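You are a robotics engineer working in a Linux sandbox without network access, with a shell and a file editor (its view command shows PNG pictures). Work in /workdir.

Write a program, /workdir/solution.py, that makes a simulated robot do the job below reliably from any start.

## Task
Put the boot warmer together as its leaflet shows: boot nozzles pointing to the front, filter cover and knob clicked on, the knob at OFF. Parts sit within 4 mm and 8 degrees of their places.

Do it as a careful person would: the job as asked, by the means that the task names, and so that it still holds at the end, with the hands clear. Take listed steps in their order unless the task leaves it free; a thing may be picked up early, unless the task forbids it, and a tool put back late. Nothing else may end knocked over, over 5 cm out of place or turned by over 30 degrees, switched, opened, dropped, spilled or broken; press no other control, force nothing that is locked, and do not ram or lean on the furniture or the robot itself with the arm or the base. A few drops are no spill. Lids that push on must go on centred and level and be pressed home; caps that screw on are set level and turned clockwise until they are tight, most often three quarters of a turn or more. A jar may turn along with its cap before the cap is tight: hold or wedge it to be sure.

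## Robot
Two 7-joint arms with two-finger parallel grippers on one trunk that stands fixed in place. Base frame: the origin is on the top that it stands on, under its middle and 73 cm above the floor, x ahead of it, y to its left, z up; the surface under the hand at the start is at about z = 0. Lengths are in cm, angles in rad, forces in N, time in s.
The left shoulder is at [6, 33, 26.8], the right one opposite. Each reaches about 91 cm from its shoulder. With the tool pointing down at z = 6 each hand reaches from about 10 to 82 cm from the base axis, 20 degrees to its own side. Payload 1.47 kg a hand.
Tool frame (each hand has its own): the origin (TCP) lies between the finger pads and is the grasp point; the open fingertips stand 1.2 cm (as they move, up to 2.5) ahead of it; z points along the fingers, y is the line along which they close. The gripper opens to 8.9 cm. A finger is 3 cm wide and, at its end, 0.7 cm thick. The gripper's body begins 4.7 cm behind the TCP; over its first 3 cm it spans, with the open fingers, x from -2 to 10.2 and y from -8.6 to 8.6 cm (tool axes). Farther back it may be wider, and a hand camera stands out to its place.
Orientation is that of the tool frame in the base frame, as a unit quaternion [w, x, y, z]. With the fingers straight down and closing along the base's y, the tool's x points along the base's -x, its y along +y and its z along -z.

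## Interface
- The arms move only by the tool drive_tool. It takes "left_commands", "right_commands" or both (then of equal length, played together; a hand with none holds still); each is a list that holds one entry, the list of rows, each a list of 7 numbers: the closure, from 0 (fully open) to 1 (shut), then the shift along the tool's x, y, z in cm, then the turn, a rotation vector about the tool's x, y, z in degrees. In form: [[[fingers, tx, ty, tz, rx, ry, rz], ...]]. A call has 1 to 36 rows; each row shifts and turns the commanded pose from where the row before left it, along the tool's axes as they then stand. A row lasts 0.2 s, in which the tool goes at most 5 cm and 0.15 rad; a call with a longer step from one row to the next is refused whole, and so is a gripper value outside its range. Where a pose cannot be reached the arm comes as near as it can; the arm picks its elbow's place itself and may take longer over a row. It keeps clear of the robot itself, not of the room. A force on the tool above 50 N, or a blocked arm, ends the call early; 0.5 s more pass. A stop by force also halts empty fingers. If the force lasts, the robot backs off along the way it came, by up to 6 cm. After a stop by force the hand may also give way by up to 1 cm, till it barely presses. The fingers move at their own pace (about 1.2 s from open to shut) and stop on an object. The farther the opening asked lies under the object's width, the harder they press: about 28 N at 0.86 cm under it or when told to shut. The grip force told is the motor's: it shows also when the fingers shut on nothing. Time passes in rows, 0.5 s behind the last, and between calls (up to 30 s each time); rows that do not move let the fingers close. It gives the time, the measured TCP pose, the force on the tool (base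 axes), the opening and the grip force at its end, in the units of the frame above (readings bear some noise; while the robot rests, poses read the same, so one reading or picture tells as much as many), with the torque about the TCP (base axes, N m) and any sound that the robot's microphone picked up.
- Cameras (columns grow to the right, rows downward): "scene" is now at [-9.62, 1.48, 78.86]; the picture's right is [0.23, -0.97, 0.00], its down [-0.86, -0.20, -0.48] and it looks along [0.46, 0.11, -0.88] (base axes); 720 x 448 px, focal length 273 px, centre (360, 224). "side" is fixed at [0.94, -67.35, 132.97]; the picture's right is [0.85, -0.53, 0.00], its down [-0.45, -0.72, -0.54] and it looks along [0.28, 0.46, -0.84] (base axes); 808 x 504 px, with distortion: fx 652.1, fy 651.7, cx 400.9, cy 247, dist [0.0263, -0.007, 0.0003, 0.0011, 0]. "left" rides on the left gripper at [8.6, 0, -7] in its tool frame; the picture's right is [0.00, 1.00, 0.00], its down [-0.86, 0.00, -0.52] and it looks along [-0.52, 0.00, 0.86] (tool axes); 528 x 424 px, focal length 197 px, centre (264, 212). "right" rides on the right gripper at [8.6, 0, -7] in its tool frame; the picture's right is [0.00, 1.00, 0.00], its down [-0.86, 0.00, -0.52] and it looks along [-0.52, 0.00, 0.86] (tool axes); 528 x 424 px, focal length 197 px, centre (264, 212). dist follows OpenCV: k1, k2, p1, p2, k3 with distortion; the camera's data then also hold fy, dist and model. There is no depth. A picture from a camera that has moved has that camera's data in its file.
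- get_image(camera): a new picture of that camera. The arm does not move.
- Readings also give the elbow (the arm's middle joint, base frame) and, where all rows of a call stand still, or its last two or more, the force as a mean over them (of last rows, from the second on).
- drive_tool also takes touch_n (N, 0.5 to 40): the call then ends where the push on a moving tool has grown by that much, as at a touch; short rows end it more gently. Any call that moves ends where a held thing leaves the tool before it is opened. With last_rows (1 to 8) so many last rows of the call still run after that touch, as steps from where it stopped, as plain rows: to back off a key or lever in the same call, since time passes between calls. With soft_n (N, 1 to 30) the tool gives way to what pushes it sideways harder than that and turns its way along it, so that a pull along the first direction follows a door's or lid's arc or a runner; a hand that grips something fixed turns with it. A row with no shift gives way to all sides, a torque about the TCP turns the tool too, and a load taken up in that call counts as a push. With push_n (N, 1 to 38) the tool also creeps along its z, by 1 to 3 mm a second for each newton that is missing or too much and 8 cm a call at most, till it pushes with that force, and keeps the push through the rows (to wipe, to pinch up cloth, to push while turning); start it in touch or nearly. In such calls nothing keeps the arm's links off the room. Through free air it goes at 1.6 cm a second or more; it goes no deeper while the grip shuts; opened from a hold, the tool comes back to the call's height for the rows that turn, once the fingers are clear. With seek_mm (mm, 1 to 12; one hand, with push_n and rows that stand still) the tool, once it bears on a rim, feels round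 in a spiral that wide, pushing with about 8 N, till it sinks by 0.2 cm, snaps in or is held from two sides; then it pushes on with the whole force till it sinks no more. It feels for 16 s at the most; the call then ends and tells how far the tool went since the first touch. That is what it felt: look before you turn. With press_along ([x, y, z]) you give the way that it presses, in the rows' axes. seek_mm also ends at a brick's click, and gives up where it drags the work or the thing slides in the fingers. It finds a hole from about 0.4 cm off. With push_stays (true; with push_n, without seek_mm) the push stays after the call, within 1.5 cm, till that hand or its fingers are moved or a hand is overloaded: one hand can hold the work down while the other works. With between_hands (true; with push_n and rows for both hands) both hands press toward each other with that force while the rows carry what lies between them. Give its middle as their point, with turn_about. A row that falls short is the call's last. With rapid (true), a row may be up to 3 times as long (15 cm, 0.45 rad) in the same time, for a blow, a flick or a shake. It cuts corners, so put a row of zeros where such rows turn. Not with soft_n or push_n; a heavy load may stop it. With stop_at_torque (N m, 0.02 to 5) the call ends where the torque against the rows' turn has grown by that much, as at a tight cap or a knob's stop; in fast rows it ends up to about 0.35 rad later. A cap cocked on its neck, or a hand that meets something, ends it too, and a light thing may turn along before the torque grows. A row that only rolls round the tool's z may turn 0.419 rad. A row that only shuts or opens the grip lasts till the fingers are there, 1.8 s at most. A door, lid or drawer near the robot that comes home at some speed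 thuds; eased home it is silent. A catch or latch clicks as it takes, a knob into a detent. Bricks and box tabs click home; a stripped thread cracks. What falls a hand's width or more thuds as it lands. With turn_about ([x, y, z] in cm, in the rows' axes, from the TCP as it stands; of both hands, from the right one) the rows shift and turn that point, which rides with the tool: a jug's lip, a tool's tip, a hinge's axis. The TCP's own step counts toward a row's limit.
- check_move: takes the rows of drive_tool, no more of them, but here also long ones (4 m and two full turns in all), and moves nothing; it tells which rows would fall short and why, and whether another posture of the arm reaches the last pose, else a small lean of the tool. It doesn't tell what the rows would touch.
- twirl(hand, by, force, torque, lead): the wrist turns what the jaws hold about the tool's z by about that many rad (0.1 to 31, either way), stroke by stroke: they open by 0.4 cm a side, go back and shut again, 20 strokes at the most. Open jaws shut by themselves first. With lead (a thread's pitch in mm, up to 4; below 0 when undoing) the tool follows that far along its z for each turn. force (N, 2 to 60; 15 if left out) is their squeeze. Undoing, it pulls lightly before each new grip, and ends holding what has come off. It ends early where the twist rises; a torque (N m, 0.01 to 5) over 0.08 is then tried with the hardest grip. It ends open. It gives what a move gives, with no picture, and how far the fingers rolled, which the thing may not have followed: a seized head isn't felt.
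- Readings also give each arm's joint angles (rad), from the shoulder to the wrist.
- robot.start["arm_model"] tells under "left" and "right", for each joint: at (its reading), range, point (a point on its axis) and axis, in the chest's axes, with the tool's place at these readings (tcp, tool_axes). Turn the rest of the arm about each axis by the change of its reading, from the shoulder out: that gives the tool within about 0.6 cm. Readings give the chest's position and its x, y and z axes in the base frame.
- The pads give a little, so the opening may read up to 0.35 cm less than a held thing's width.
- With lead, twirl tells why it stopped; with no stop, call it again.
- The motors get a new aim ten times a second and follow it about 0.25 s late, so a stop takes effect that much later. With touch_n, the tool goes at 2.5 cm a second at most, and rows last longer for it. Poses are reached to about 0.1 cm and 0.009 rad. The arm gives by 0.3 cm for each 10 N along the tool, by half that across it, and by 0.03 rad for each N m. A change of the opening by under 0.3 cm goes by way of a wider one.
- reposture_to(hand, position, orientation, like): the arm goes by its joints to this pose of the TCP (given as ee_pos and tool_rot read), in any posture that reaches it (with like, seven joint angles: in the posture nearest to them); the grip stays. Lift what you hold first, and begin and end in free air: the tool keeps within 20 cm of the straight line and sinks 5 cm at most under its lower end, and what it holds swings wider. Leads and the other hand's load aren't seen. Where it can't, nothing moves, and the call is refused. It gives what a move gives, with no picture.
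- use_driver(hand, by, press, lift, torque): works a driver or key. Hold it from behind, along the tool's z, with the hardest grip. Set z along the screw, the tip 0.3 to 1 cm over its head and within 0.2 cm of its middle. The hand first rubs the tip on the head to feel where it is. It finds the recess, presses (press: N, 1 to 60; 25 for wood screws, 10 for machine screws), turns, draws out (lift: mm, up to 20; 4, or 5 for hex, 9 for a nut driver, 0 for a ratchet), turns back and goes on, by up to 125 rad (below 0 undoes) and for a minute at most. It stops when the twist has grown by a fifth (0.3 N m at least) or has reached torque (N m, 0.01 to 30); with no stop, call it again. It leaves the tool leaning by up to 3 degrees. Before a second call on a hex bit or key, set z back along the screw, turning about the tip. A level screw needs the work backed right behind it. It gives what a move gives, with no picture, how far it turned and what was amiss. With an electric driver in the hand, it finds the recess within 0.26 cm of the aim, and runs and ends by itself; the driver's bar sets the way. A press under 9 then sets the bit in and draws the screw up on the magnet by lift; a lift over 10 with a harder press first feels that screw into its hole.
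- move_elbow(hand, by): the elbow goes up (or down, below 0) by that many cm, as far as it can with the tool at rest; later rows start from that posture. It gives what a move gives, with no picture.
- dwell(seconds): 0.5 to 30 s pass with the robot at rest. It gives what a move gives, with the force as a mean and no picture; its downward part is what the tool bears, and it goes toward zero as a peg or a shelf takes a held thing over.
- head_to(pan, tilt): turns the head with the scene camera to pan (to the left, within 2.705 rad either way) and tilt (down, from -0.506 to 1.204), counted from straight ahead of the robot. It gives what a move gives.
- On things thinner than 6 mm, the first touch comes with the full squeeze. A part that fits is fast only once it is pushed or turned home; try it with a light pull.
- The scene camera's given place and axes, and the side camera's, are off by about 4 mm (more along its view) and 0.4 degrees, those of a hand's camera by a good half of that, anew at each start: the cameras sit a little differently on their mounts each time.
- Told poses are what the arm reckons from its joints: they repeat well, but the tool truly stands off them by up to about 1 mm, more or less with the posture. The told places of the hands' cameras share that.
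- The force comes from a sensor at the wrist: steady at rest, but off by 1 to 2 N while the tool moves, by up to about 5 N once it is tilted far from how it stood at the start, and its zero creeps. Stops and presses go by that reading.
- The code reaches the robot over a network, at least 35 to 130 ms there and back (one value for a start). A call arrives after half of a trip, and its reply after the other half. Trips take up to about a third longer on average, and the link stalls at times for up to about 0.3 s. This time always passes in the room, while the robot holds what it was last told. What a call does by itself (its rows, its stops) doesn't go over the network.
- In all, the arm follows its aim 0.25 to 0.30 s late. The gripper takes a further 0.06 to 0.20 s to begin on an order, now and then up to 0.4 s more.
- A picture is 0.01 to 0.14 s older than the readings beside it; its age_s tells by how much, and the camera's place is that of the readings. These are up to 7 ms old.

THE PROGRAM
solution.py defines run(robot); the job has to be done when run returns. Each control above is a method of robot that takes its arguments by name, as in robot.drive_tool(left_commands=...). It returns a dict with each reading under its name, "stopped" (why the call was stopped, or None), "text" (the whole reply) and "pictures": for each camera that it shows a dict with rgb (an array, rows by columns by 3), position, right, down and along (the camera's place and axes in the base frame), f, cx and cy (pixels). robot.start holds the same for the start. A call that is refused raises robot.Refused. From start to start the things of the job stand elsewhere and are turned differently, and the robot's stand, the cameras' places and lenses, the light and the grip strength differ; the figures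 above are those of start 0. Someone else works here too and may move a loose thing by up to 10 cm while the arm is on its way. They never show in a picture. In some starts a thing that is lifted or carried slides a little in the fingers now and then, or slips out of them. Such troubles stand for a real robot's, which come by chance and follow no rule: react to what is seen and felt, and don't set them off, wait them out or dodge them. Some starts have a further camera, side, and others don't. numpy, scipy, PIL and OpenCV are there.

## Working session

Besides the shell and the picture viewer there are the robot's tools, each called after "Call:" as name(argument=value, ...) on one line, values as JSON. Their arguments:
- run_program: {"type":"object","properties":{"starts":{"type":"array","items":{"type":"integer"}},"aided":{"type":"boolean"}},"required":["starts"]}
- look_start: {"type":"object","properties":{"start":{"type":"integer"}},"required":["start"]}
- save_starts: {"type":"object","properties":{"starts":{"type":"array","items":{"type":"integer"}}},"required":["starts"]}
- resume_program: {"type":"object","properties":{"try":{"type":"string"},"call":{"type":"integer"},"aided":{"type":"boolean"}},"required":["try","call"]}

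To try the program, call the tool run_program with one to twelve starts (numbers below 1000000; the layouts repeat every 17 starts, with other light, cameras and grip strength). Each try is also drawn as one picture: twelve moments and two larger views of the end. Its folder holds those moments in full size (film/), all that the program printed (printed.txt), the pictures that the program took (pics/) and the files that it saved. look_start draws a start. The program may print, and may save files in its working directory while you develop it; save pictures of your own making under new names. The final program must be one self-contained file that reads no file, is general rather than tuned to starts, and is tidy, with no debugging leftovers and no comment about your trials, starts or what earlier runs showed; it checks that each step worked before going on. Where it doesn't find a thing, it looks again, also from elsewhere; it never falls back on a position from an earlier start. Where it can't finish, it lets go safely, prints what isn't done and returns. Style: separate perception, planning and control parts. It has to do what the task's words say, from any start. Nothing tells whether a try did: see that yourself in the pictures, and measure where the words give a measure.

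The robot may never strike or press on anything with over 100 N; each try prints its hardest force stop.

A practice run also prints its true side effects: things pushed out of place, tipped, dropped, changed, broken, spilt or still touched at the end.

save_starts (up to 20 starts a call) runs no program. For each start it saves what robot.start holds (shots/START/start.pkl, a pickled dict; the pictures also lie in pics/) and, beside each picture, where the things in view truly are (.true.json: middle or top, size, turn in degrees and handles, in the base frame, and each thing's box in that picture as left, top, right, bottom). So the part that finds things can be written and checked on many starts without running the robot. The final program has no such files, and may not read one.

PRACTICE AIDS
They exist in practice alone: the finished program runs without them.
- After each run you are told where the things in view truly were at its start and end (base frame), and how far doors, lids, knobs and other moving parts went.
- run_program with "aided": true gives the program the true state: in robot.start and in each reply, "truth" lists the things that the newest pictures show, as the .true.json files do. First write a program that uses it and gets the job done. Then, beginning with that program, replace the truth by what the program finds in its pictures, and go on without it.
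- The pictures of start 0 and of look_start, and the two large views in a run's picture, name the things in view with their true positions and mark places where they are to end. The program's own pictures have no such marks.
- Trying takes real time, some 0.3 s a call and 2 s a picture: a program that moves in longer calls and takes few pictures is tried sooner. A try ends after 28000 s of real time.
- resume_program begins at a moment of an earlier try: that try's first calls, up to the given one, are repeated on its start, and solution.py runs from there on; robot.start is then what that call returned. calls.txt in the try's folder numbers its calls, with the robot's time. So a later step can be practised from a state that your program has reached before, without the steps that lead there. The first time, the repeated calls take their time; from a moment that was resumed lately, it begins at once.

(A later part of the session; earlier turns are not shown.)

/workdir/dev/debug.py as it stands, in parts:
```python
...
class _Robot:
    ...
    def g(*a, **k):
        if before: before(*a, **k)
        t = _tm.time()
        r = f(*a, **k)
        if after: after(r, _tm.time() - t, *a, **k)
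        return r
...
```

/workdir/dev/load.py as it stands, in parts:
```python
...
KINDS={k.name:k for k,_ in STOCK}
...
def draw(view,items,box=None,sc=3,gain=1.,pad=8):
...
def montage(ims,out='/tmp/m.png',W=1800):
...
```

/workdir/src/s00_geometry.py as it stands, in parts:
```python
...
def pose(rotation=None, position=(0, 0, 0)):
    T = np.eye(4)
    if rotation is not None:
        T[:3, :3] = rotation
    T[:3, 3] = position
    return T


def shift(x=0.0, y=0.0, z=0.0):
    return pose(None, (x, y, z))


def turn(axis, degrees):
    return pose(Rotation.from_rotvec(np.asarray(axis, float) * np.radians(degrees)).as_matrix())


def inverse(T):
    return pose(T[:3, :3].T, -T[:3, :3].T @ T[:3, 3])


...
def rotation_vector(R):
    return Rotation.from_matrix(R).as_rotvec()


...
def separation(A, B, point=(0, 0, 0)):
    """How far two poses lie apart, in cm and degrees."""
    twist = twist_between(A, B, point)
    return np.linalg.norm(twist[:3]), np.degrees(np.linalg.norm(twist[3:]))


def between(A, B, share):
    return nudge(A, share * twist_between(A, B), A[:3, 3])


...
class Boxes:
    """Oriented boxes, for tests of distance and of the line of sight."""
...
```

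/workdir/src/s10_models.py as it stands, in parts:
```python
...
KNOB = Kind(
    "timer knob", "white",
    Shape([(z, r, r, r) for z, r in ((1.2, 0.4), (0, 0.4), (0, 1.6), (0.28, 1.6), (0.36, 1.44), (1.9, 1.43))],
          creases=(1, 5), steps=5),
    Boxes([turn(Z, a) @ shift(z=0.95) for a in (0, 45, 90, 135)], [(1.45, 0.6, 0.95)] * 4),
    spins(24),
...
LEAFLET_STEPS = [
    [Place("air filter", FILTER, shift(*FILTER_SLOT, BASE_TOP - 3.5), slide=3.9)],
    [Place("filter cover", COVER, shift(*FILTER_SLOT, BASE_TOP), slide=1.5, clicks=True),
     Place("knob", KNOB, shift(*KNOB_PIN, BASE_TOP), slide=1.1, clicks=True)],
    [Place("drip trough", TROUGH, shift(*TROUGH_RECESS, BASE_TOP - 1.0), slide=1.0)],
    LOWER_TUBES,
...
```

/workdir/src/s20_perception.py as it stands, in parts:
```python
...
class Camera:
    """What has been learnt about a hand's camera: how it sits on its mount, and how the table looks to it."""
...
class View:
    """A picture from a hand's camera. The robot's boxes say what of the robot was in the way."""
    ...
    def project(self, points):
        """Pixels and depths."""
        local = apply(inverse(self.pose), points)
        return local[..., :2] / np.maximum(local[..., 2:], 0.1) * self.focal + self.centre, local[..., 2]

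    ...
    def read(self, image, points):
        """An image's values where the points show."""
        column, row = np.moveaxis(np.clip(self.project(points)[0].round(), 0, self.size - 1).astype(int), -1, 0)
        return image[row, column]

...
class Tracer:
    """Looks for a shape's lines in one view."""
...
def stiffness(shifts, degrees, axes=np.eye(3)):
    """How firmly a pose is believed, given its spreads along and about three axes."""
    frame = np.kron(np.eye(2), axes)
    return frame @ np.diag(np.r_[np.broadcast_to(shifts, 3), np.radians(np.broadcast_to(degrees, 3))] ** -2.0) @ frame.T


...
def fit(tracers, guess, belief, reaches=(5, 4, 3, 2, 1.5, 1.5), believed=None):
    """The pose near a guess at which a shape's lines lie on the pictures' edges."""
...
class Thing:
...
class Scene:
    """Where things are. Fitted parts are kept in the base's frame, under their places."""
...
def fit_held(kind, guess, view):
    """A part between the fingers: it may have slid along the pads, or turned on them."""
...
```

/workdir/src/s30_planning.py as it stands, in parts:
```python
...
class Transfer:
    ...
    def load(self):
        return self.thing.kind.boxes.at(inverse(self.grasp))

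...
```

```bash
sed -n '16,70p;139,146p;196,305p' /tmp/l5.txt
```

```text
PLAN air filter #52 1s: right air filter [29.  24.8  3.7] cost 1.5 w 1.4 slant 0/0 pt [0.  0.  4.6] goal [33.9 -3.7  4.8] back False
  polish air filter v20 at [28.9 24.8  3.7] q 0.69 n 52 moved [0.1  0.08] err [-0.09  0.07 -0.  ] yaw 134/-46 tilt 0.0/0
  polish air filter v20,21 at [28.9 24.7  3.7] q 0.70 n 134 moved [0.05 0.2 ] err [-0.13  0.04 -0.01] yaw 134/-46 tilt 0.0/0
    #61 t149 drive r {'touch_n': 8} pos [28.82 24.72  7.78] F [-0.1  0.3  0. ] gap 2.83  
  grip gap 1.4 F [ 0.  -0.2  0.1]
  held air filter v22 q 0.79 n 59 in tool [0.05 0.01 0.03] [-0.8 -0.8  0.4] err [ 0.04  0.   -0.01] yaw 180/0 tilt 0.9/1
  base v22 q 0.83 n 443 at [34.48 -7.96  1.28] -0.07 [[34.4, -8.0, 5.3]]
  insert: home [34.02 -3.87 11.36]
    #67 t161 drive r {'touch_n': 6} pos [34.03 -3.95 11.4 ] F [-1.  0.  1.] gap 1.4  TOUCH
    #68 t163 drive r {'push_n': 15} pos [34.07 -3.88 11.37] F [-5.3 -4.6 14.1] gap 1.4  
  pull 8.0
    #72 t168 drive r {'push_n': 15} pos [34.08 -3.86 11.37] F [-6.1 -2.6 15.5] gap 1.4  
  inserted True
  base v23 q 0.83 n 422 at [34.49 -7.94  1.28] -0.03 [[34.4, -8.0, 5.3]]
  standing air filter v23 q 0.75 n 49 moved [0.04 0.15 0.39] [-0.1  0.1  0.2] err [0.03 0.21 0.37] yaw -180/0 tilt 0.1/0
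  misfit air filter 1.05
  base v24,25,26 q 0.79 n 1454 at [34.49 -7.86  1.28] -0.04 [[34.4, -8.0, 5.3]]
  standing air filter v24,25,26 q 0.76 n 162 moved [-0.   -0.11 -0.28] [ 0.2 -0.2  0.1] err [0.02 0.18 0.09] yaw -180/0 tilt 0.3/0
  misfit air filter 0.30
PLAN filter cover #81 1s: right filter cover [28.6 12.8  2.3] cost 0.7 w 3.0 slant 0/0 pt [0.  0.  1.2] goal [34.  -3.7  8.3] back False
  polish filter cover v27 at [28.7 12.7  2.3] q 0.85 n 149 moved [0.1  0.54] err [0.06 0.03 0.  ] yaw 24/204 tilt 0.0/0
  polish filter cover v27,28 at [28.7 12.7  2.3] q 0.85 n 358 moved [0.05 0.07] err [0.09 0.03 0.03] yaw 24/204 tilt 0.1/0
    #87 t198 drive r {'touch_n': 8} pos [28.71 12.77  4.35] F [-0.3  0.1  0.1] gap 4.4  
  grip gap 3.0 F [-0.3  0.   0.1]
  held filter cover v29 q 0.89 n 227 in tool [0.02 0.01 0.01] [-0.5 -0.1  0.1] err [0.11 0.03 0.18] yaw 0/180 tilt 0.7/0
  base v29 q 0.85 n 426 at [34.47 -7.95  1.26] -0.09 [[34.4, -8.0, 5.3]]
  insert: home [33.97 -3.78 11.34]
    #93 t208 drive r {'touch_n': 6} pos [33.96 -3.78 11.41] F [ 0.8  1.3 -2.5] gap 3.0 {'heard': 'snap'} TOUCH
    #94 t210 drive r {'push_n': 25} pos [33.98 -3.77 11.39] F [-9.7 -9.4 24.7] gap 3.0  
  pull 18.2
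    #98 t216 drive r {'push_n': 25} pos [33.99 -3.77 11.38] F [-9.8 -9.6 25. ] gap 3.0  
  inserted True
  base v30 q 0.81 n 406 at [34.48 -7.94  1.27] -0.04 [[34.4, -8.0, 5.3]]
  standing filter cover v30 q 0.87 n 155 moved [-0.01 -0.01  0.04] [ 0.1 -0.1 -0.2] err [0.08 0.05 0.12] yaw -0/180 tilt 0.2/0
  misfit filter cover 0.11
PLAN knob #101 1s: right timer knob [ 26.7 -49.2   2.1] cost 1.6 w 3.1 slant 15/15 pt [-0.4  0.4  1.2] goal [ 34.  -13.1   8.3] back False
  polish timer knob v31 at [ 26.8 -49.1   2.2] q 0.52 n 33 moved [0.08 8.23] err [ 0.05  0.06 -0.05] yaw 30/25 tilt 0.0/0
  polish timer knob v31,32 at [ 26.8 -49.2   2.2] q 0.65 n 87 moved [0.03 3.42] err [ 0.05  0.03 -0.04] yaw 33/25 tilt 0.0/0
    #107 t231 drive r {'touch_n': 8} pos [ 26.64 -49.14   4.18] F [-0.3 -0.4 -0.5] gap 4.4  
  grip gap 3.08 F [-0.2  0.1 -0.1]
  held timer knob v33 q 0.58 n 58 in tool [ 0.2  -0.09 -0.3 ] [2.3 2.5 6.5] err [ 0.26 -0.07  0.21] yaw -7/-8 tilt 2.5/0
  base v33 q 0.85 n 441 at [34.51 -7.83  1.32] -0.02 [[34.4, -8.0, 5.3]]
  held timer knob v34 q 0.56 n 59 in tool [ 0.01 -0.01 -0.01] [-0.  -0.2  0.8] err [ 0.34 -0.05  0.21] yaw -1/-1 tilt 0.3/3
  base v34 q 0.87 n 458 at [34.5  -7.84  1.29] 0.02 [[34.4, -8.0, 5.3]]
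  insert: home [ 33.7  -12.92  11.07]
    #115 t244 drive r {'touch_n': 6} pos [ 33.63 -12.87  12.31] F [-0.1 -0.1  0.8] gap 3.08  TOUCH
    #116 t252 drive r {'push_n': 10, 'seek_mm': 4} pos [ 33.97 -13.12  11.2 ] F [0.4 0.2 0.3] gap 3.08 {'went': [0.27, -0.26, -1.12], 'heard': 'snap'} stopped in row 6 (right hand): it sank 
    #117 t253 drive r {'push_n': 25} pos [ 34.   -13.14  11.05] F [-10.4  -4.   24.6] gap 3.08  
  pull 16.8
    #121 t259 drive r {'push_n': 25} pos [ 34.   -13.13  11.05] F [-10.4  -4.   24.8] gap 3.08  
  inserted True
    #122 t261 drive r {} pos [ 33.97 -13.16  11.05] F [-0.3  0.  -0.3] gap 4.48 {'heard': 'pop'} 
  base v35 q 0.87 n 448 at [34.53 -7.85  1.28] -0.02 [[34.4, -8.0, 5.3]]
  standing timer knob v35 q 0.51 n 36 moved [-0.01 -0.04  0.03] [0.3 0.2 2. ] err [0.12 0.12 0.07] yaw 2/-1 tilt 0.3/0
  misfit knob 0.25
PLAN right upper boot tube #211 2s: right boot tube [ 57.  -34.1   5.4] cost 0.5 w 4.2 slant 0/0 pt [0.  0.  8.4] goal [ 41.1 -13.2  14.6] back False
  polish boot tube v53 at [ 57.  -34.4   4.5] q 0.62 n 126 moved [0.99 0.85] err [-0.03 -0.32 -0.94] yaw -3/-3 tilt 0.8/0
RECOVER #216 the boot tube isn't as it was [ 57.01 -34.07   5.39]
INSPECT [ 57.01 -34.07   5.39]
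  base v54,55,56 q 0.59 n 392 at [34.5  -7.87  1.23] 0.04 [[34.4, -8.0, 5.3]]
  polish boot tube v54,55,56 at [ 57.1 -34.    5.4] q 0.51 n 396 moved [0.11 0.11] err [0.11 0.05 0.03] yaw -3/-3 tilt 0.0/0
PLAN right upper boot tube #224 1s: right boot tube [ 57.1 -34.    5.4] cost 0.5 w 4.2 slant 0/0 pt [0.  0.  8.4] goal [ 41.1 -13.1  14.6] back False
  polish boot tube v57 at [ 57.1 -34.1   5.4] q 0.60 n 130 moved [0.09 0.26] err [ 0.07 -0.02  0.  ] yaw -3/-3 tilt 0.0/0
PLAN left glove tube #288 3s: right glove tube [17.4  9.9  4.8] cost 0.6 w 3.0 slant 15/15 pt [0.  0.  7.2] goal [35.4  4.3  6. ] back False
  polish glove tube v69 at [17.4  9.8  4.8] q 0.62 n 100 moved [0.12 1.1 ] err [-0.06 -0.01 -0.  ] yaw 59/149 tilt 0.0/0
  polish glove tube v69,70 at [17.4  9.8  4.8] q 0.67 n 232 moved [0.01 0.42] err [-0.06 -0.03 -0.  ] yaw 58/149 tilt 0.1/0
    #297 t608 drive r {'touch_n': 8} pos [17.67 10.19  8.97] F [-0.1 -0.3  0.2] gap 4.35  
  grip gap 2.97 F [-0.2  0.1  0.2]
  held glove tube v71 q 0.70 n 130 in tool [-0.18  0.01 -0.14] [ 0.2 17.1  0.1] err [ 0.06 -0.15  0.21] yaw 90/181 tilt 17.0/1
  base v71 q 0.64 n 206 at [34.47 -7.97  1.25] -0.14 [[34.5, -8.0, 5.3]]
  held glove tube v72 q 0.67 n 129 in tool [ 0.03  0.02 -0.07] [-1.  -0.1  0.4] err [ 0.09 -0.03  0.25] yaw 90/180 tilt 1.3/17
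  base v72 q 0.72 n 271 at [34.49 -7.91  1.24] -0.01 [[34.5, -8.0, 5.3]]
  insert: home [35.52  6.   14.45]
    #305 t622 drive r {'touch_n': 6} pos [35.57  6.09 16.67] F [-0.3  0.3  0.8] gap 2.97  TOUCH
    #306 t639 drive r {'push_n': 10, 'seek_mm': 4} pos [35.19  6.91 16.31] F [0.  0.  8.8] gap 2.97 {'went': [-0.38, 0.83, -0.35]} 
  inserted False
  held glove tube v73 q 0.67 n 131 in tool [ 0.1   0.03 -0.12] [ 0.3 -0.1 -0.2] err [0.1  0.04 0.25] yaw 90/181 tilt 0.2/16
  base v73 q 0.63 n 252 at [34.46 -7.93  1.23] 0.03 [[34.4, -8.0, 5.3]]
  insert: home [35.43  5.83 14.4 ]
    #310 t645 drive r {'touch_n': 6} pos [35.47  5.89 16.65] F [-0.2  0.   1.2] gap 2.97  TOUCH
    #311 t662 drive r {'push_n': 10, 'seek_mm': 4} pos [35.27  5.56 16.69] F [5.7 4.5 7.2] gap 2.97 {'went': [-0.2, -0.34, 0.06]} 
  inserted False
  held glove tube v74 q 0.67 n 133 in tool [ 0.08 -0.06 -0.11] [-0.5 -0.  -0. ] err [0.08 0.01 0.21] yaw 90/180 tilt 0.6/14
  base v74 q 0.66 n 253 at [34.45 -7.96  1.24] 0.00 [[34.4, -8.0, 5.3]]
  insert: home [35.52  5.67 14.36]
    #315 t668 drive r {'touch_n': 6} pos [35.62  5.79 16.63] F [-0.5 -0.3  0.9] gap 2.97  TOUCH
    #316 t685 drive r {'push_n': 10, 'seek_mm': 4} pos [35.15  6.58 16.35] F [2.5 2.5 6.7] gap 2.97 {'went': [-0.46, 0.8, -0.27]} 
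  inserted False
RECOVER #317 the left glove tube doesn't go in [35.45  4.24  6.04]
  held glove tube v75 q 0.71 n 133 in tool [-0.05 -0.    0.24] [ -0.1 -12.4  -0.1] err [-0.01 -0.13  0.05] yaw 89/178 tilt 12.6/14
  held glove tube v76 q 0.72 n 132 in tool [0.   0.01 0.03] [0.7 0.1 0.9] err [-0.   -0.12  0.07] yaw 87/178 tilt 0.4/1
    #322 t695 drive r {'touch_n': 4} pos [ 14.   -11.21   8.84] F [-0.7 -0.6  1.2] gap 2.97  TOUCH
  polish glove tube v77 at [ 13.9 -12.    4.8] q 0.71 n 103 moved [0.05 0.08] err [-0.02 -0.05 -0.  ] yaw 88/179 tilt 0.1/0
INSPECT [35.45  4.24  6.04]
  base v78,79,80 q 0.71 n 935 at [34.52 -7.92  1.23] 0.10 [[34.4, -8.0, 5.3]]
PLAN left glove tube #331 3s: right glove tube [ 13.9 -12.    4.8] cost 0.9 w 3.0 slant 15/15 pt [0.  0.  7.2] goal [35.5  4.3  6. ] back False
  polish glove tube v81 at [ 13.9 -12.    4.8] q 0.70 n 100 moved [0.02 0.64] err [-0.01 -0.06  0.  ] yaw 89/179 tilt 0.0/0
  polish glove tube v81,82 at [ 13.9 -12.    4.8] q 0.71 n 232 moved [0.03 0.63] err [-0.01 -0.08  0.  ] yaw 88/179 tilt 0.1/0
    #337 t720 drive r {'touch_n': 8} pos [ 13.88 -11.53   9.1 ] F [-0.2 -0.3  0.1] gap 4.4  
  grip gap 2.97 F [-0.2 -0.2  0.5]
  held glove tube v83 q 0.69 n 130 in tool [-0.12 -0.01 -0.14] [-0.8 17.6 -0. ] err [ 0.04 -0.19  0.25] yaw 90/180 tilt 17.5/0
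  base v83 q 0.63 n 196 at [34.48 -7.96  1.24] 0.06 [[34.4, -8.0, 5.3]]
  held glove tube v84 q 0.67 n 130 in tool [ 0.03 -0.02 -0.01] [ 0.3 -0.1 -0.3] err [ 0.   -0.02  0.27] yaw 90/180 tilt 0.7/18
  base v84 q 0.64 n 268 at [34.45 -7.92  1.22] -0.02 [[34.4, -8.0, 5.3]]
  insert: home [35.51  6.   14.51]
    #345 t736 drive r {'touch_n': 6} pos [35.51  6.07 16.73] F [-0.5  0.   0.7] gap 2.97  TOUCH
    #346 t753 drive r {'push_n': 10, 'seek_mm': 4} pos [35.52  6.34 16.59] F [0.7 4.4 7.5] gap 2.97 {'went': [0.03, 0.24, -0.15]} 
  inserted False
  held glove tube v85 q 0.67 n 130 in tool [ 0.02  0.   -0.11] [ 0.4 -0.3 -0.2] err [ 0.01 -0.06  0.29] yaw 90/180 tilt 0.6/17
  base v85 q 0.68 n 259 at [34.48 -7.97  1.22] 0.12 [[34.4, -8.0, 5.3]]
  insert: home [35.47  5.86 14.43]
    #350 t759 drive r {'touch_n': 6} pos [35.47  5.94 16.71] F [-0.1  0.8  1.5] gap 2.97  TOUCH
    #351 t776 drive r {'push_n': 10, 'seek_mm': 4} pos [35.53  5.99 16.62] F [-8.   7.   9.7] gap 2.97 {'went': [0.04, 0.07, -0.07]} 
  inserted False
  held glove tube v86 q 0.68 n 131 in tool [ 0.12  0.02 -0.13] [ 0.1 -0.3  0.1] err [0.07 0.07 0.26] yaw 90/179 tilt 0.5/15
  base v86 q 0.65 n 253 at [34.43 -7.97  1.23] 0.21 [[34.4, -8.0, 5.3]]
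  insert: home [35.37  5.67 14.4 ]
    #355 t782 drive r {'touch_n': 6} pos [35.38  5.74 16.67] F [-0.7  0.3  1. ] gap 2.97  TOUCH
    #356 t799 drive r {'push_n': 10, 'seek_mm': 4} pos [34.98  6.1  16.55] F [-0.4  0.4  7.4] gap 2.97 {'went': [-0.46, 0.34, -0.09]} 
  inserted False
RECOVER #357 the left glove tube doesn't go in [35.38  4.23  6.02]
  held glove tube v87 q 0.70 n 133 in tool [-0.05 -0.02  0.28] [ -0.8 -12.8  -0.6] err [-0.04  0.21  0.07] yaw -61/28 tilt 12.9/14
  held glove tube v88 q 0.69 n 133 in tool [-0.    0.01 -0.04] [-0.4  0.1 -0.5] err [-0.09  0.17  0.06] yaw -61/28 tilt 0.4/1
    #364 t821 drive r {'touch_n': 4} pos [ 14.3  -58.6    8.88] F [-0.2  0.3  0.8] gap 2.97  TOUCH
  polish glove tube v89 at [ 13.9 -57.9   4.8] q 0.62 n 103 moved [0.05 0.81] err [-0.05  0.09 -0.  ] yaw -62/27 tilt 0.0/0
INSPECT [35.38  4.23  6.02]
  base v90,91,92 q 0.72 n 910 at [34.41 -7.94  1.21] 0.53 [[34.3, -8.0, 5.3]]
PLAN left glove tube #375 3s: right glove tube [ 13.9 -57.9   4.8] cost 0.9 w 3.0 slant 15/15 pt [0.  0.  7.2] goal [35.3  4.3  6. ] back False
  polish glove tube v93 at [ 14.  -57.9   4.8] q 0.64 n 101 moved [0.04 0.34] err [-0.03  0.07 -0.  ] yaw -63/27 tilt 0.0/0
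  polish glove tube v93,94 at [ 14.  -57.9   4.8] q 0.65 n 233 moved [0.05 0.57] err [-0.04  0.12 -0.  ] yaw -63/27 tilt 0.1/0
    #382 t863 drive r {'touch_n': 8} pos [ 14.2  -58.32   9.03] F [0.  0.1 0.4] gap 4.4  
  grip gap 2.97 F [-0.3  0.2  0.3]
  held glove tube v95 q 0.64 n 134 in tool [0.1  0.01 0.01] [-0.6  1.   1. ] err [ 0.08 -0.08  0.01] yaw 90/181 tilt 1.3/0
  base v95 q 0.70 n 198 at [34.36 -7.96  1.22] 0.37 [[34.3, -8.0, 5.3]]
  insert: home [35.32  4.7  15.06]
    #390 t883 drive r {'touch_n': 6} pos [35.33  4.61 15.02] F [ 0.  -0.3  0.6] gap 2.97  TOUCH
    #391 t885 drive r {'push_n': 15} pos [35.36  4.65 15.01] F [-3.9 -5.7 14.8] gap 2.97  
  pull 8.9
    #395 t890 drive r {'push_n': 15} pos [35.37  4.65 15.01] F [-4.2 -5.6 14.8] gap 2.97  
  inserted True
  base v96 q 0.67 n 189 at [34.35 -7.99  1.22] 0.32 [[34.3, -8.0, 5.3]]
  standing glove tube v96 q 0.72 n 96 moved [ 0.03 -0.01 -0.01] [-0.4 -0.3  0.1] err [0.01 0.   0.02] yaw 90/181 tilt 0.5/0
  misfit left glove tube 0.07
PLAN right glove tube #398 2s: right glove tube [ 16.7 -24.9   4.8] cost 2.4 w 3.0 slant 30/30 pt [0.  0.  8.1] goal [ 35.4 -20.2   6. ] back False
RECOVER #399 the right hand finds no way None
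INSPECT [35.6  10.66  0.  ]
  base v97,98,99 q 0.65 n 507 at [34.29 -8.06  1.23] 0.40 [[34.3, -8.0, 5.3]]
PLAN right glove tube #410 2s: right glove tube [ 16.7 -24.9   4.8] cost 2.5 w 3.0 slant 30/30 pt [0.  0.  8.1] goal [ 35.4 -20.2   6. ] back False
  polish glove tube v100 at [ 16.3 -25.1   4.8] q 0.42 n 98 moved [0.45 2.52] err [-0.4  -0.16 -0.  ] yaw 31/-56 tilt 0.0/0
  polish glove tube v100,101 at [ 16.5 -25.    4.8] q 0.55 n 237 moved [0.23 5.38] err [-0.19 -0.08 -0.  ] yaw 37/-56 tilt 0.1/0
    #419 t950 drive r {'touch_n': 8} pos [ 17.23 -24.4    9.75] F [ 0.  -0.4 -0.1] gap 4.4  
  grip gap 2.97 F [-0.1 -0.5  0.2]
  held glove tube v102 q 0.75 n 148 in tool [ 0.15 -0.04 -0.32] [-0.1  7.3 -0. ] err [0.13 0.11 0.3 ] yaw -89/181 tilt 6.8/0
  base v102 q 0.56 n 262 at [34.49 -7.91  1.27] 0.32 [[34.3, -8.0, 5.3]]
  held glove tube v103 q 0.71 n 148 in tool [ 0.02 -0.02  0.02] [-0.   0.1 -0.1] err [0.17 0.05 0.2 ] yaw -90/181 tilt 0.3/7
  base v103 q 0.65 n 282 at [34.48 -7.97  1.28] 0.42 [[34.3, -8.0, 5.3]]
  insert: home [ 35.51 -21.39  15.51]
    #428 t968 drive r {'touch_n': 6} pos [ 35.56 -21.36  17.75] F [-0.2  0.7  0.5] gap 2.97  TOUCH
    #429 t985 drive r {'push_n': 10, 'seek_mm': 4} pos [ 35.72 -21.71  17.67] F [-0.1  0.8  6.1] gap 2.97 {'went': [0.14, -0.33, -0.06]} 
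  inserted False
  held glove tube v104 q 0.74 n 144 in tool [-0.03  0.05  0.09] [ 0.3 -7.4  0.4] err [0.18 0.13 0.12] yaw -90/180 tilt 7.3/7
  base v104 q 0.66 n 282 at [34.46 -7.98  1.3 ] 0.48 [[34.4, -8.0, 5.3]]
  held glove tube v105 q 0.75 n 145 in tool [ 0.02 -0.02 -0.02] [-0.4  0.4 -0.2] err [0.19 0.08 0.15] yaw -89/181 tilt 0.5/0
  base v105 q 0.66 n 259 at [34.48 -7.94  1.3 ] 0.42 [[34.4, -8.0, 5.3]]
  insert: home [ 35.52 -20.84  15.71]
    #435 t993 drive r {'touch_n': 6} pos [ 35.52 -20.83  15.72] F [0.  0.3 1.1] gap 2.97  TOUCH
    #436 t995 drive r {'push_n': 15} pos [ 35.63 -20.85  15.73] F [-4.   1.  14.1] gap 2.97  
  pull 7.0
    #440 t1000 drive r {'push_n': 15} pos [ 35.66 -20.88  15.73] F [-3.9  1.2 14.4] gap 2.97  
  inserted True
  base v106 q 0.61 n 173 at [34.49 -7.95  1.29] 0.38 [[34.4, -8.0, 5.3]]
  standing glove tube v106 q 0.60 n 99 moved [ 0.09  0.01 -0.01] [0.2 0.  0.5] err [0.16 0.08 0.09] yaw -89/181 tilt 0.2/0
  misfit right glove tube 0.22
```

```bash
cd /workdir; cat >> dev/load.py <<'EOF'
PLACES={p.name:p for st in LEAFLET_STEPS for p in st}
def runview(run,n):
    d=pickle.load(open(f'/workdir/runs/{run}/v{n:03d}.pkl','rb'))
    R=d['told'][:3,:3]
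    pic=dict(right=R[:,0],down=R[:,1],along=R[:,2],position=d['told'][:3,3],rgb=cv2.imdecode(d['png'],1)[:,:,::-1].copy(),f=d['focal'],cx=d['centre'][0]+.5,cy=d['centre'][1]+.5)
    v=View(pic,Camera(*d['cam']),d['tool'],Boxes(*d['robot'])); v.d=d; v.n=n
    return v
def runscene(v):
    s=v.d['scene']
    return Scene(s['base'],s['board'],s['leaflet'],Boxes(*s['table']),Boxes(*s['clutter']),[Thing(KINDS[n],T) for n,T in s['loose']],{PLACES[n]:Thing(PLACES[n].kind,T) for n,T in s['fitted']})
EOF
cat > /tmp/a.py <<'EOF'
exec(open('/workdir/dev/load.py').read())
ims=[]
for run,n in (('010_start5',71),('010_start13',83),('010_start13',59)):
    v=runview(run,n); k=KINDS[v.d['held'][0]]; G=v.tool@inverse(v.d['held'][1])
    f=fit_held(k,G,v); g=fit([Tracer(k.shape,v,Boxes(),k.colour)],G,stiffness((0.5, 0.15, 0.5), (2, 8, 2), v.tool[:3, :3]),(5, 3, 2, 1.5, 1.5))
    print(f.quality,f.points,g.quality,g.points,separation(g.pose,G,k.shape.middle))
    box=[205,170,325,320]
    ims+=[draw(v,[],box,sc=4,gain=1.5),draw(v,[(k.shape,G,Boxes())],box,sc=4,gain=1.5),draw(v,[(k.shape,f.pose,Boxes())],box,sc=4,gain=1.5)]
montage(ims,W=1450)
EOF
python /tmp/a.py
```

```text
0.7038265226119074 130.0 0.642388207266093 131.0 (np.float64(0.07671579899552514), np.float64(0.8405598595889688))
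0.6135086626741888 130.0 0.6056523974982805 131.0 (np.float64(0.08813421890848197), np.float64(1.502364554842382))
0.5338054635736387 210.0 0.5338054635736386 210.0 (np.float64(0.06066273090620194), np.float64(0.8865615877129032))
```

View /tmp/m.png

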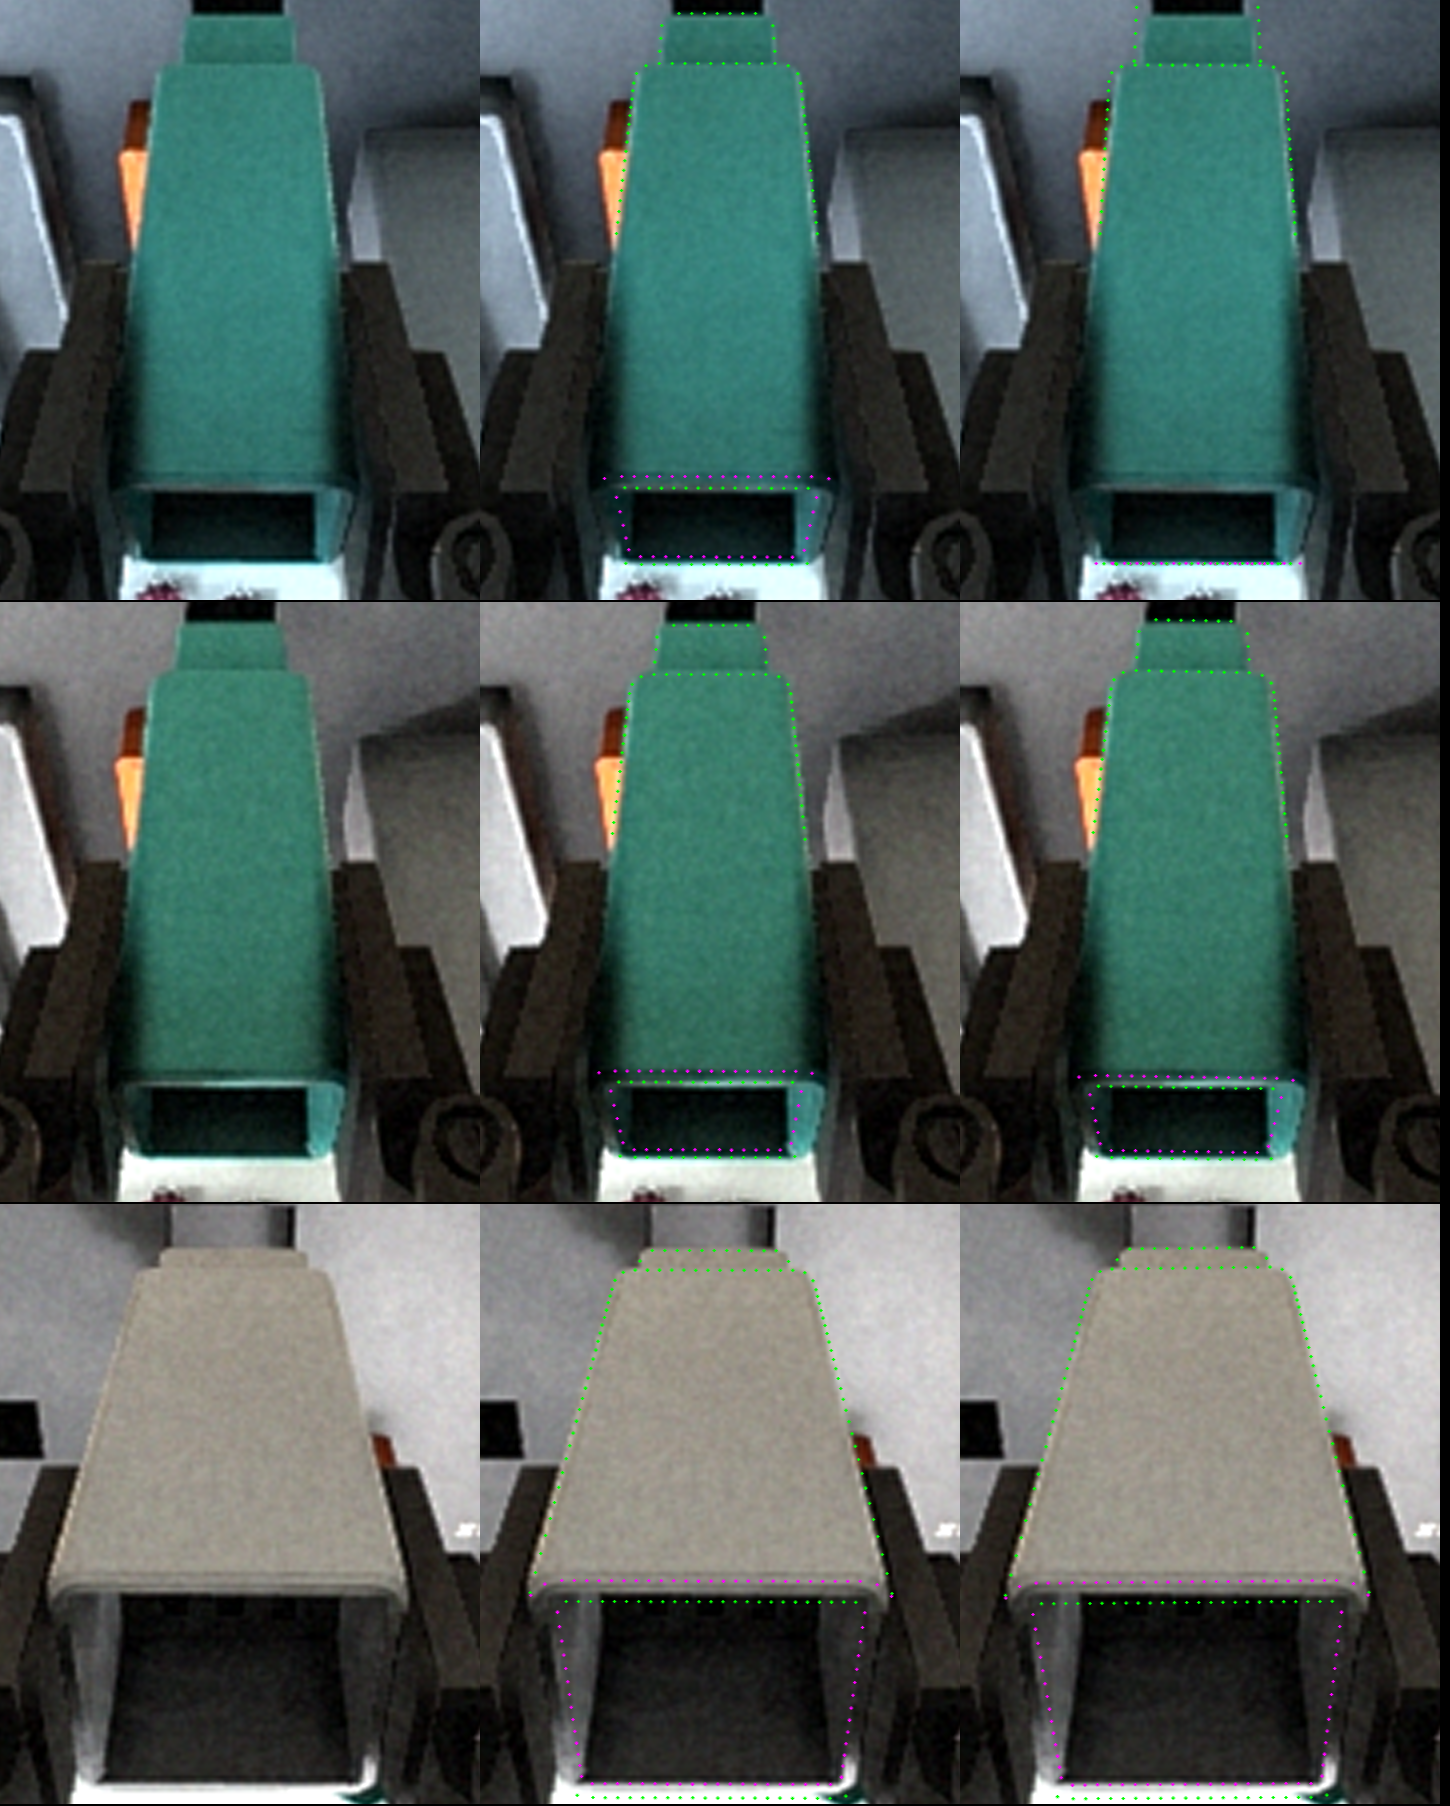

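```bash
cd /workdir; cat > /tmp/a.py <<'EOF'
exec(open('/workdir/dev/load.py').read())
ims=[]
for run,n in (('010_start13',32),('010_start13',34),('010_start13',35),('010_start13',36),('010_start5',34),('010_start5',35)):
    v=runview(run,n); k=KNOB
    t=[t for t in v.d['truth'] if t['name']==k.name][0]; print(t)
    T=turn(Z,t['yaw']+90); T[:3,3]=np.array(t['centre'])-T[:3,:3]@k.shape.middle
    c=v.project(np.array(t['centre']))[0]; r=36*12/np.linalg.norm(v.eye-t['centre']); sc=int(round(230/r))
    box=[c[0]-r,c[1]-r,c[0]+r,c[1]+r]
    ims+=[draw(v,[],box,sc=sc),draw(v,[(k.shape,T,Boxes())],box,sc=sc)]
montage(ims,W=1900)
EOF
python /tmp/a.py
```

```text
{'name': 'timer knob', 'centre': [28.9, -31.1, 2.2], 'size': [3.1, 2.9, 1.9], 'yaw': 50.0, 'tilt': 0, 'foot_top_z': [1.2, 3.1]}
{'name': 'timer knob', 'centre': [34.0, 7.0, 13.1], 'size': [3.1, 2.9, 1.9], 'yaw': -97.0, 'tilt': 1, 'foot_top_z': [12.2, 14.1]}
{'name': 'timer knob', 'centre': [33.9, 6.8, 9.2], 'size': [3.1, 2.9, 1.9], 'yaw': -102.0, 'tilt': 0, 'foot_top_z': [8.2, 10.1]}
{'name': 'timer knob', 'centre': [33.9, 6.8, 9.2], 'size': [3.1, 2.9, 1.9], 'yaw': -102.0, 'tilt': 0, 'foot_top_z': [8.2, 10.1]}
{'name': 'timer knob', 'centre': [33.8, -13.0, 13.2], 'size': [3.1, 2.9, 1.9], 'yaw': -91.0, 'tilt': 3, 'foot_top_z': [12.1, 14.2]}
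{'name': 'timer knob', 'centre': [33.9, -13.2, 9.2], 'size': [3.1, 2.9, 1.9], 'yaw': -91.0, 'tilt': 0, 'foot_top_z': [8.2, 10.1]}
```

View /tmp/m.png

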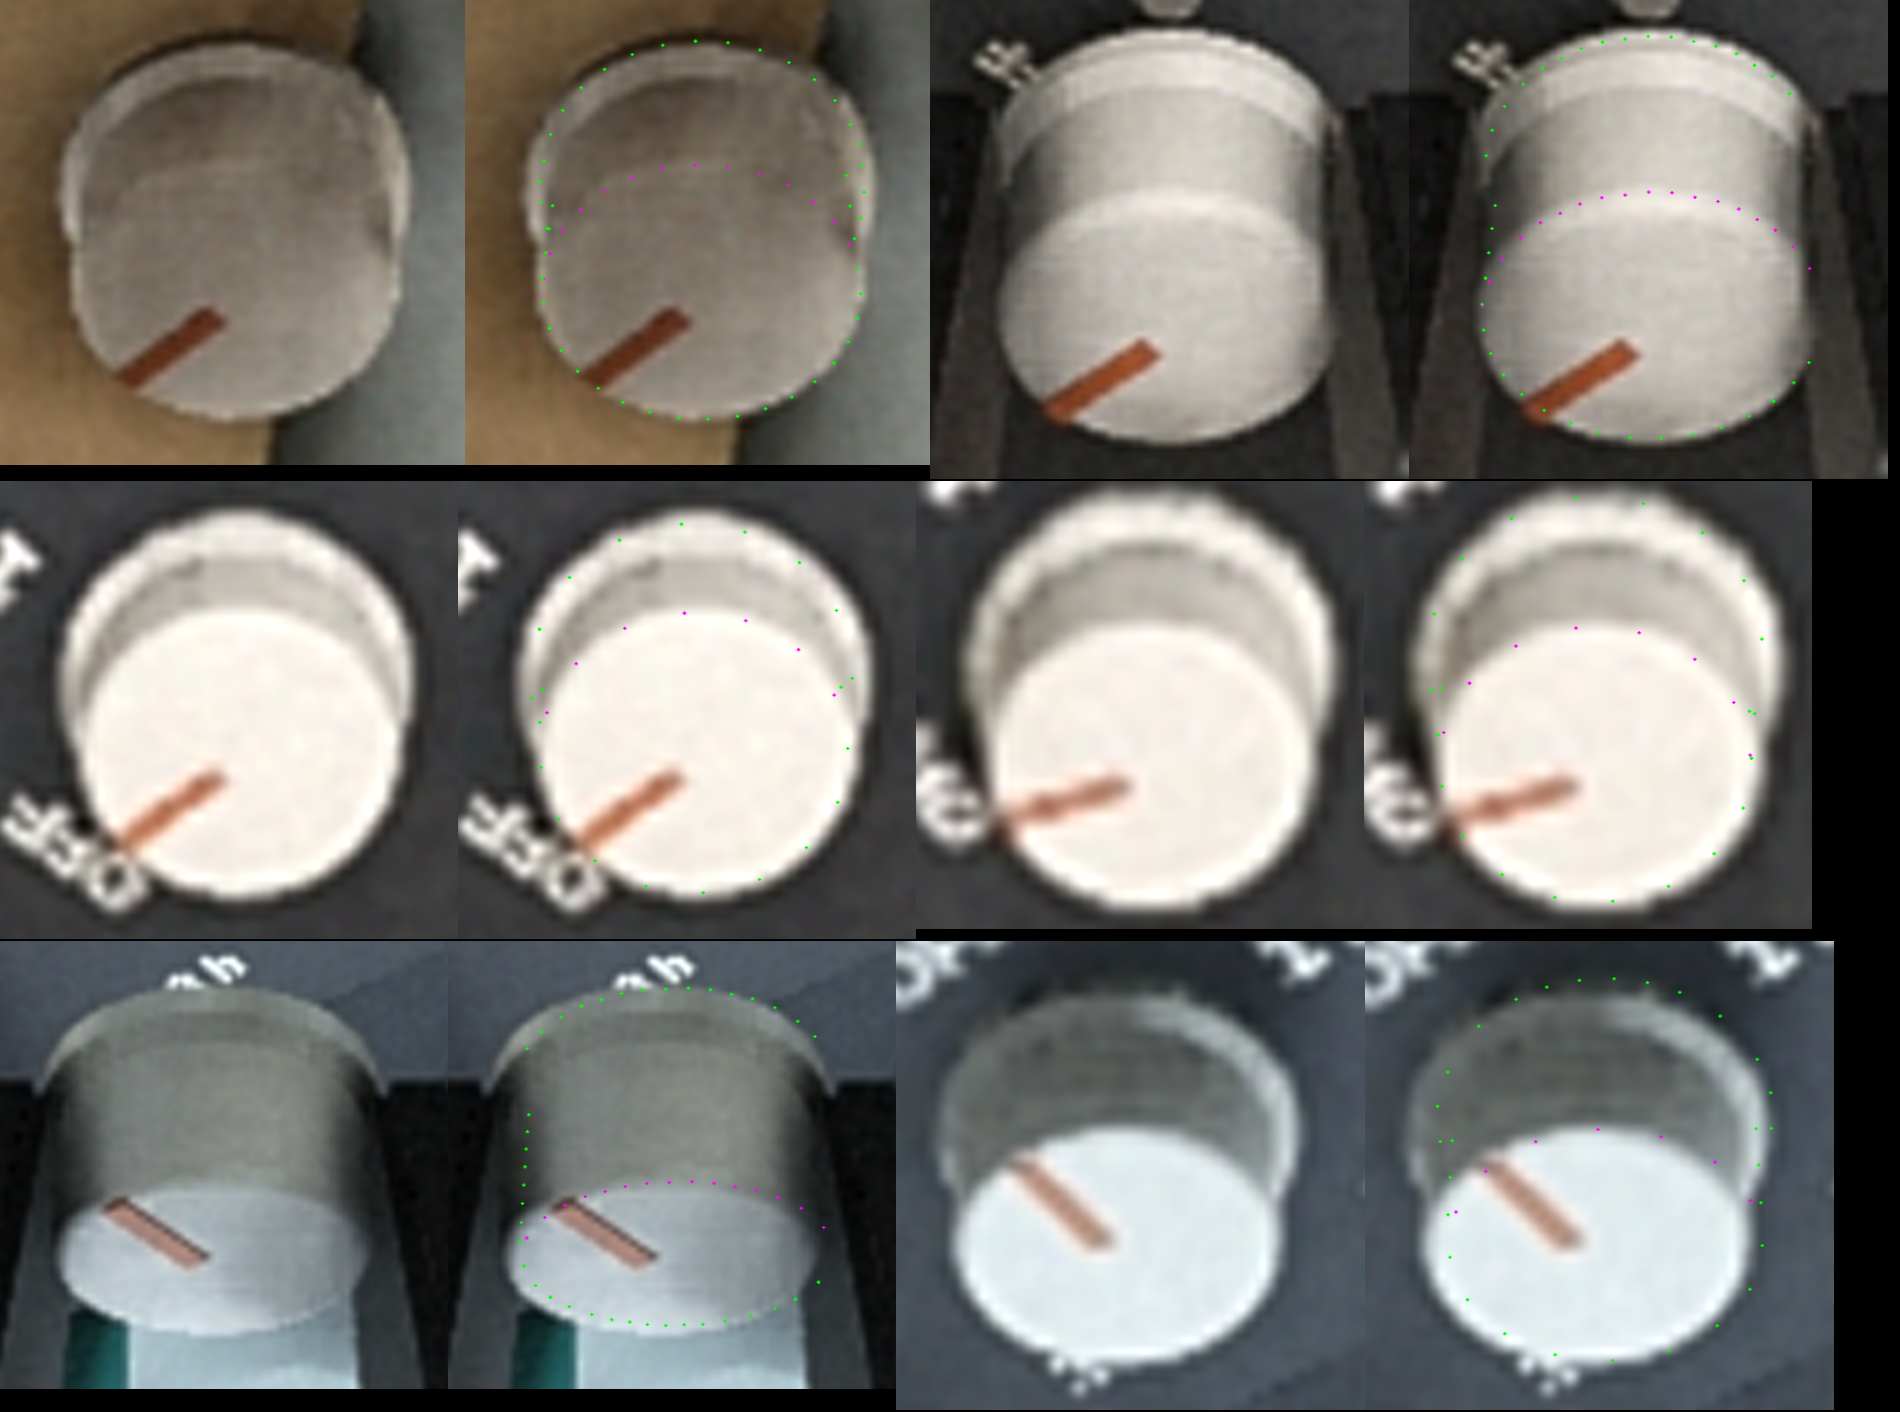

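```bash
cd /workdir; cp solution.py /tmp/sol_backup.py; cat src/s00_geometry.py > solution.py; cat >> solution.py <<'EOF'
np.set_printoptions(precision=2, suppress=True, linewidth=200)
def run(robot):
    S = {}
    def read(r, tag):
        w, x, y, z = r['right_tool_rot']; S['T'] = pose(Rotation.from_quat([x, y, z, w]).as_matrix(), r['right_ee_pos'])
        print(tag, np.array(r['right_ee_pos']), 'F', np.array(r['right_wrist_force']), 'M', np.array(r['right_wrist_torque']), r['right_finger_gap'], r.get('heard', ''), 'STOP' if r['stopped'] else '')
    def truth():
        t = [t for t in robot.get_image(camera='right')['truth'] if t['name'] == 'timer knob']
        print('    ', [(a['centre'], a['yaw'], a['tilt']) for a in t])
    def drive(tag, M=pose(), n=1, still=3, c=1.0, **o):
        step = inverse(S['T']) @ between(S['T'], M @ S['T'], 1 / n)
        rows = [[c, *step[:3, 3].tolist(), *np.degrees(rotation_vector(step[:3, :3])).tolist()]] * n + [[c, 0, 0, 0, 0, 0, 0]] * still
        read(robot.drive_tool(right_commands=[rows], **o), tag)
    def down(): return (-S['T'][2, :3]).tolist()
    def spin(a): return shift(33.9, -13.2, 0) @ turn(Z, a) @ shift(-33.9, 13.2, 0)
    read(robot.start, 'start'); drive('still'); truth()
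    drive('press12', push_n=12, press_along=down()); drive('still'); drive('soft', still=6, soft_n=2); drive('still')
    drive('turn+10', spin(10), 5); truth()
    drive('turn-20', spin(-20), 10); truth()
    drive('turn+10', spin(10), 5); truth()
    for k in range(9): drive('up', shift(z=0.08))
    truth()
    drive('down', shift(z=-1.2), 6, 0, touch_n=6); drive('still'); truth()
    drive('press25', push_n=25, press_along=down()); drive('soft', still=6, soft_n=2); drive('still')
    drive('open', c=0.5, still=0); truth()
    drive('close', c=1.0, still=0); drive('still')
    for k in range(5): drive('side', shift(x=0.08))
    truth()
EOF
```

```text
(no output)
```

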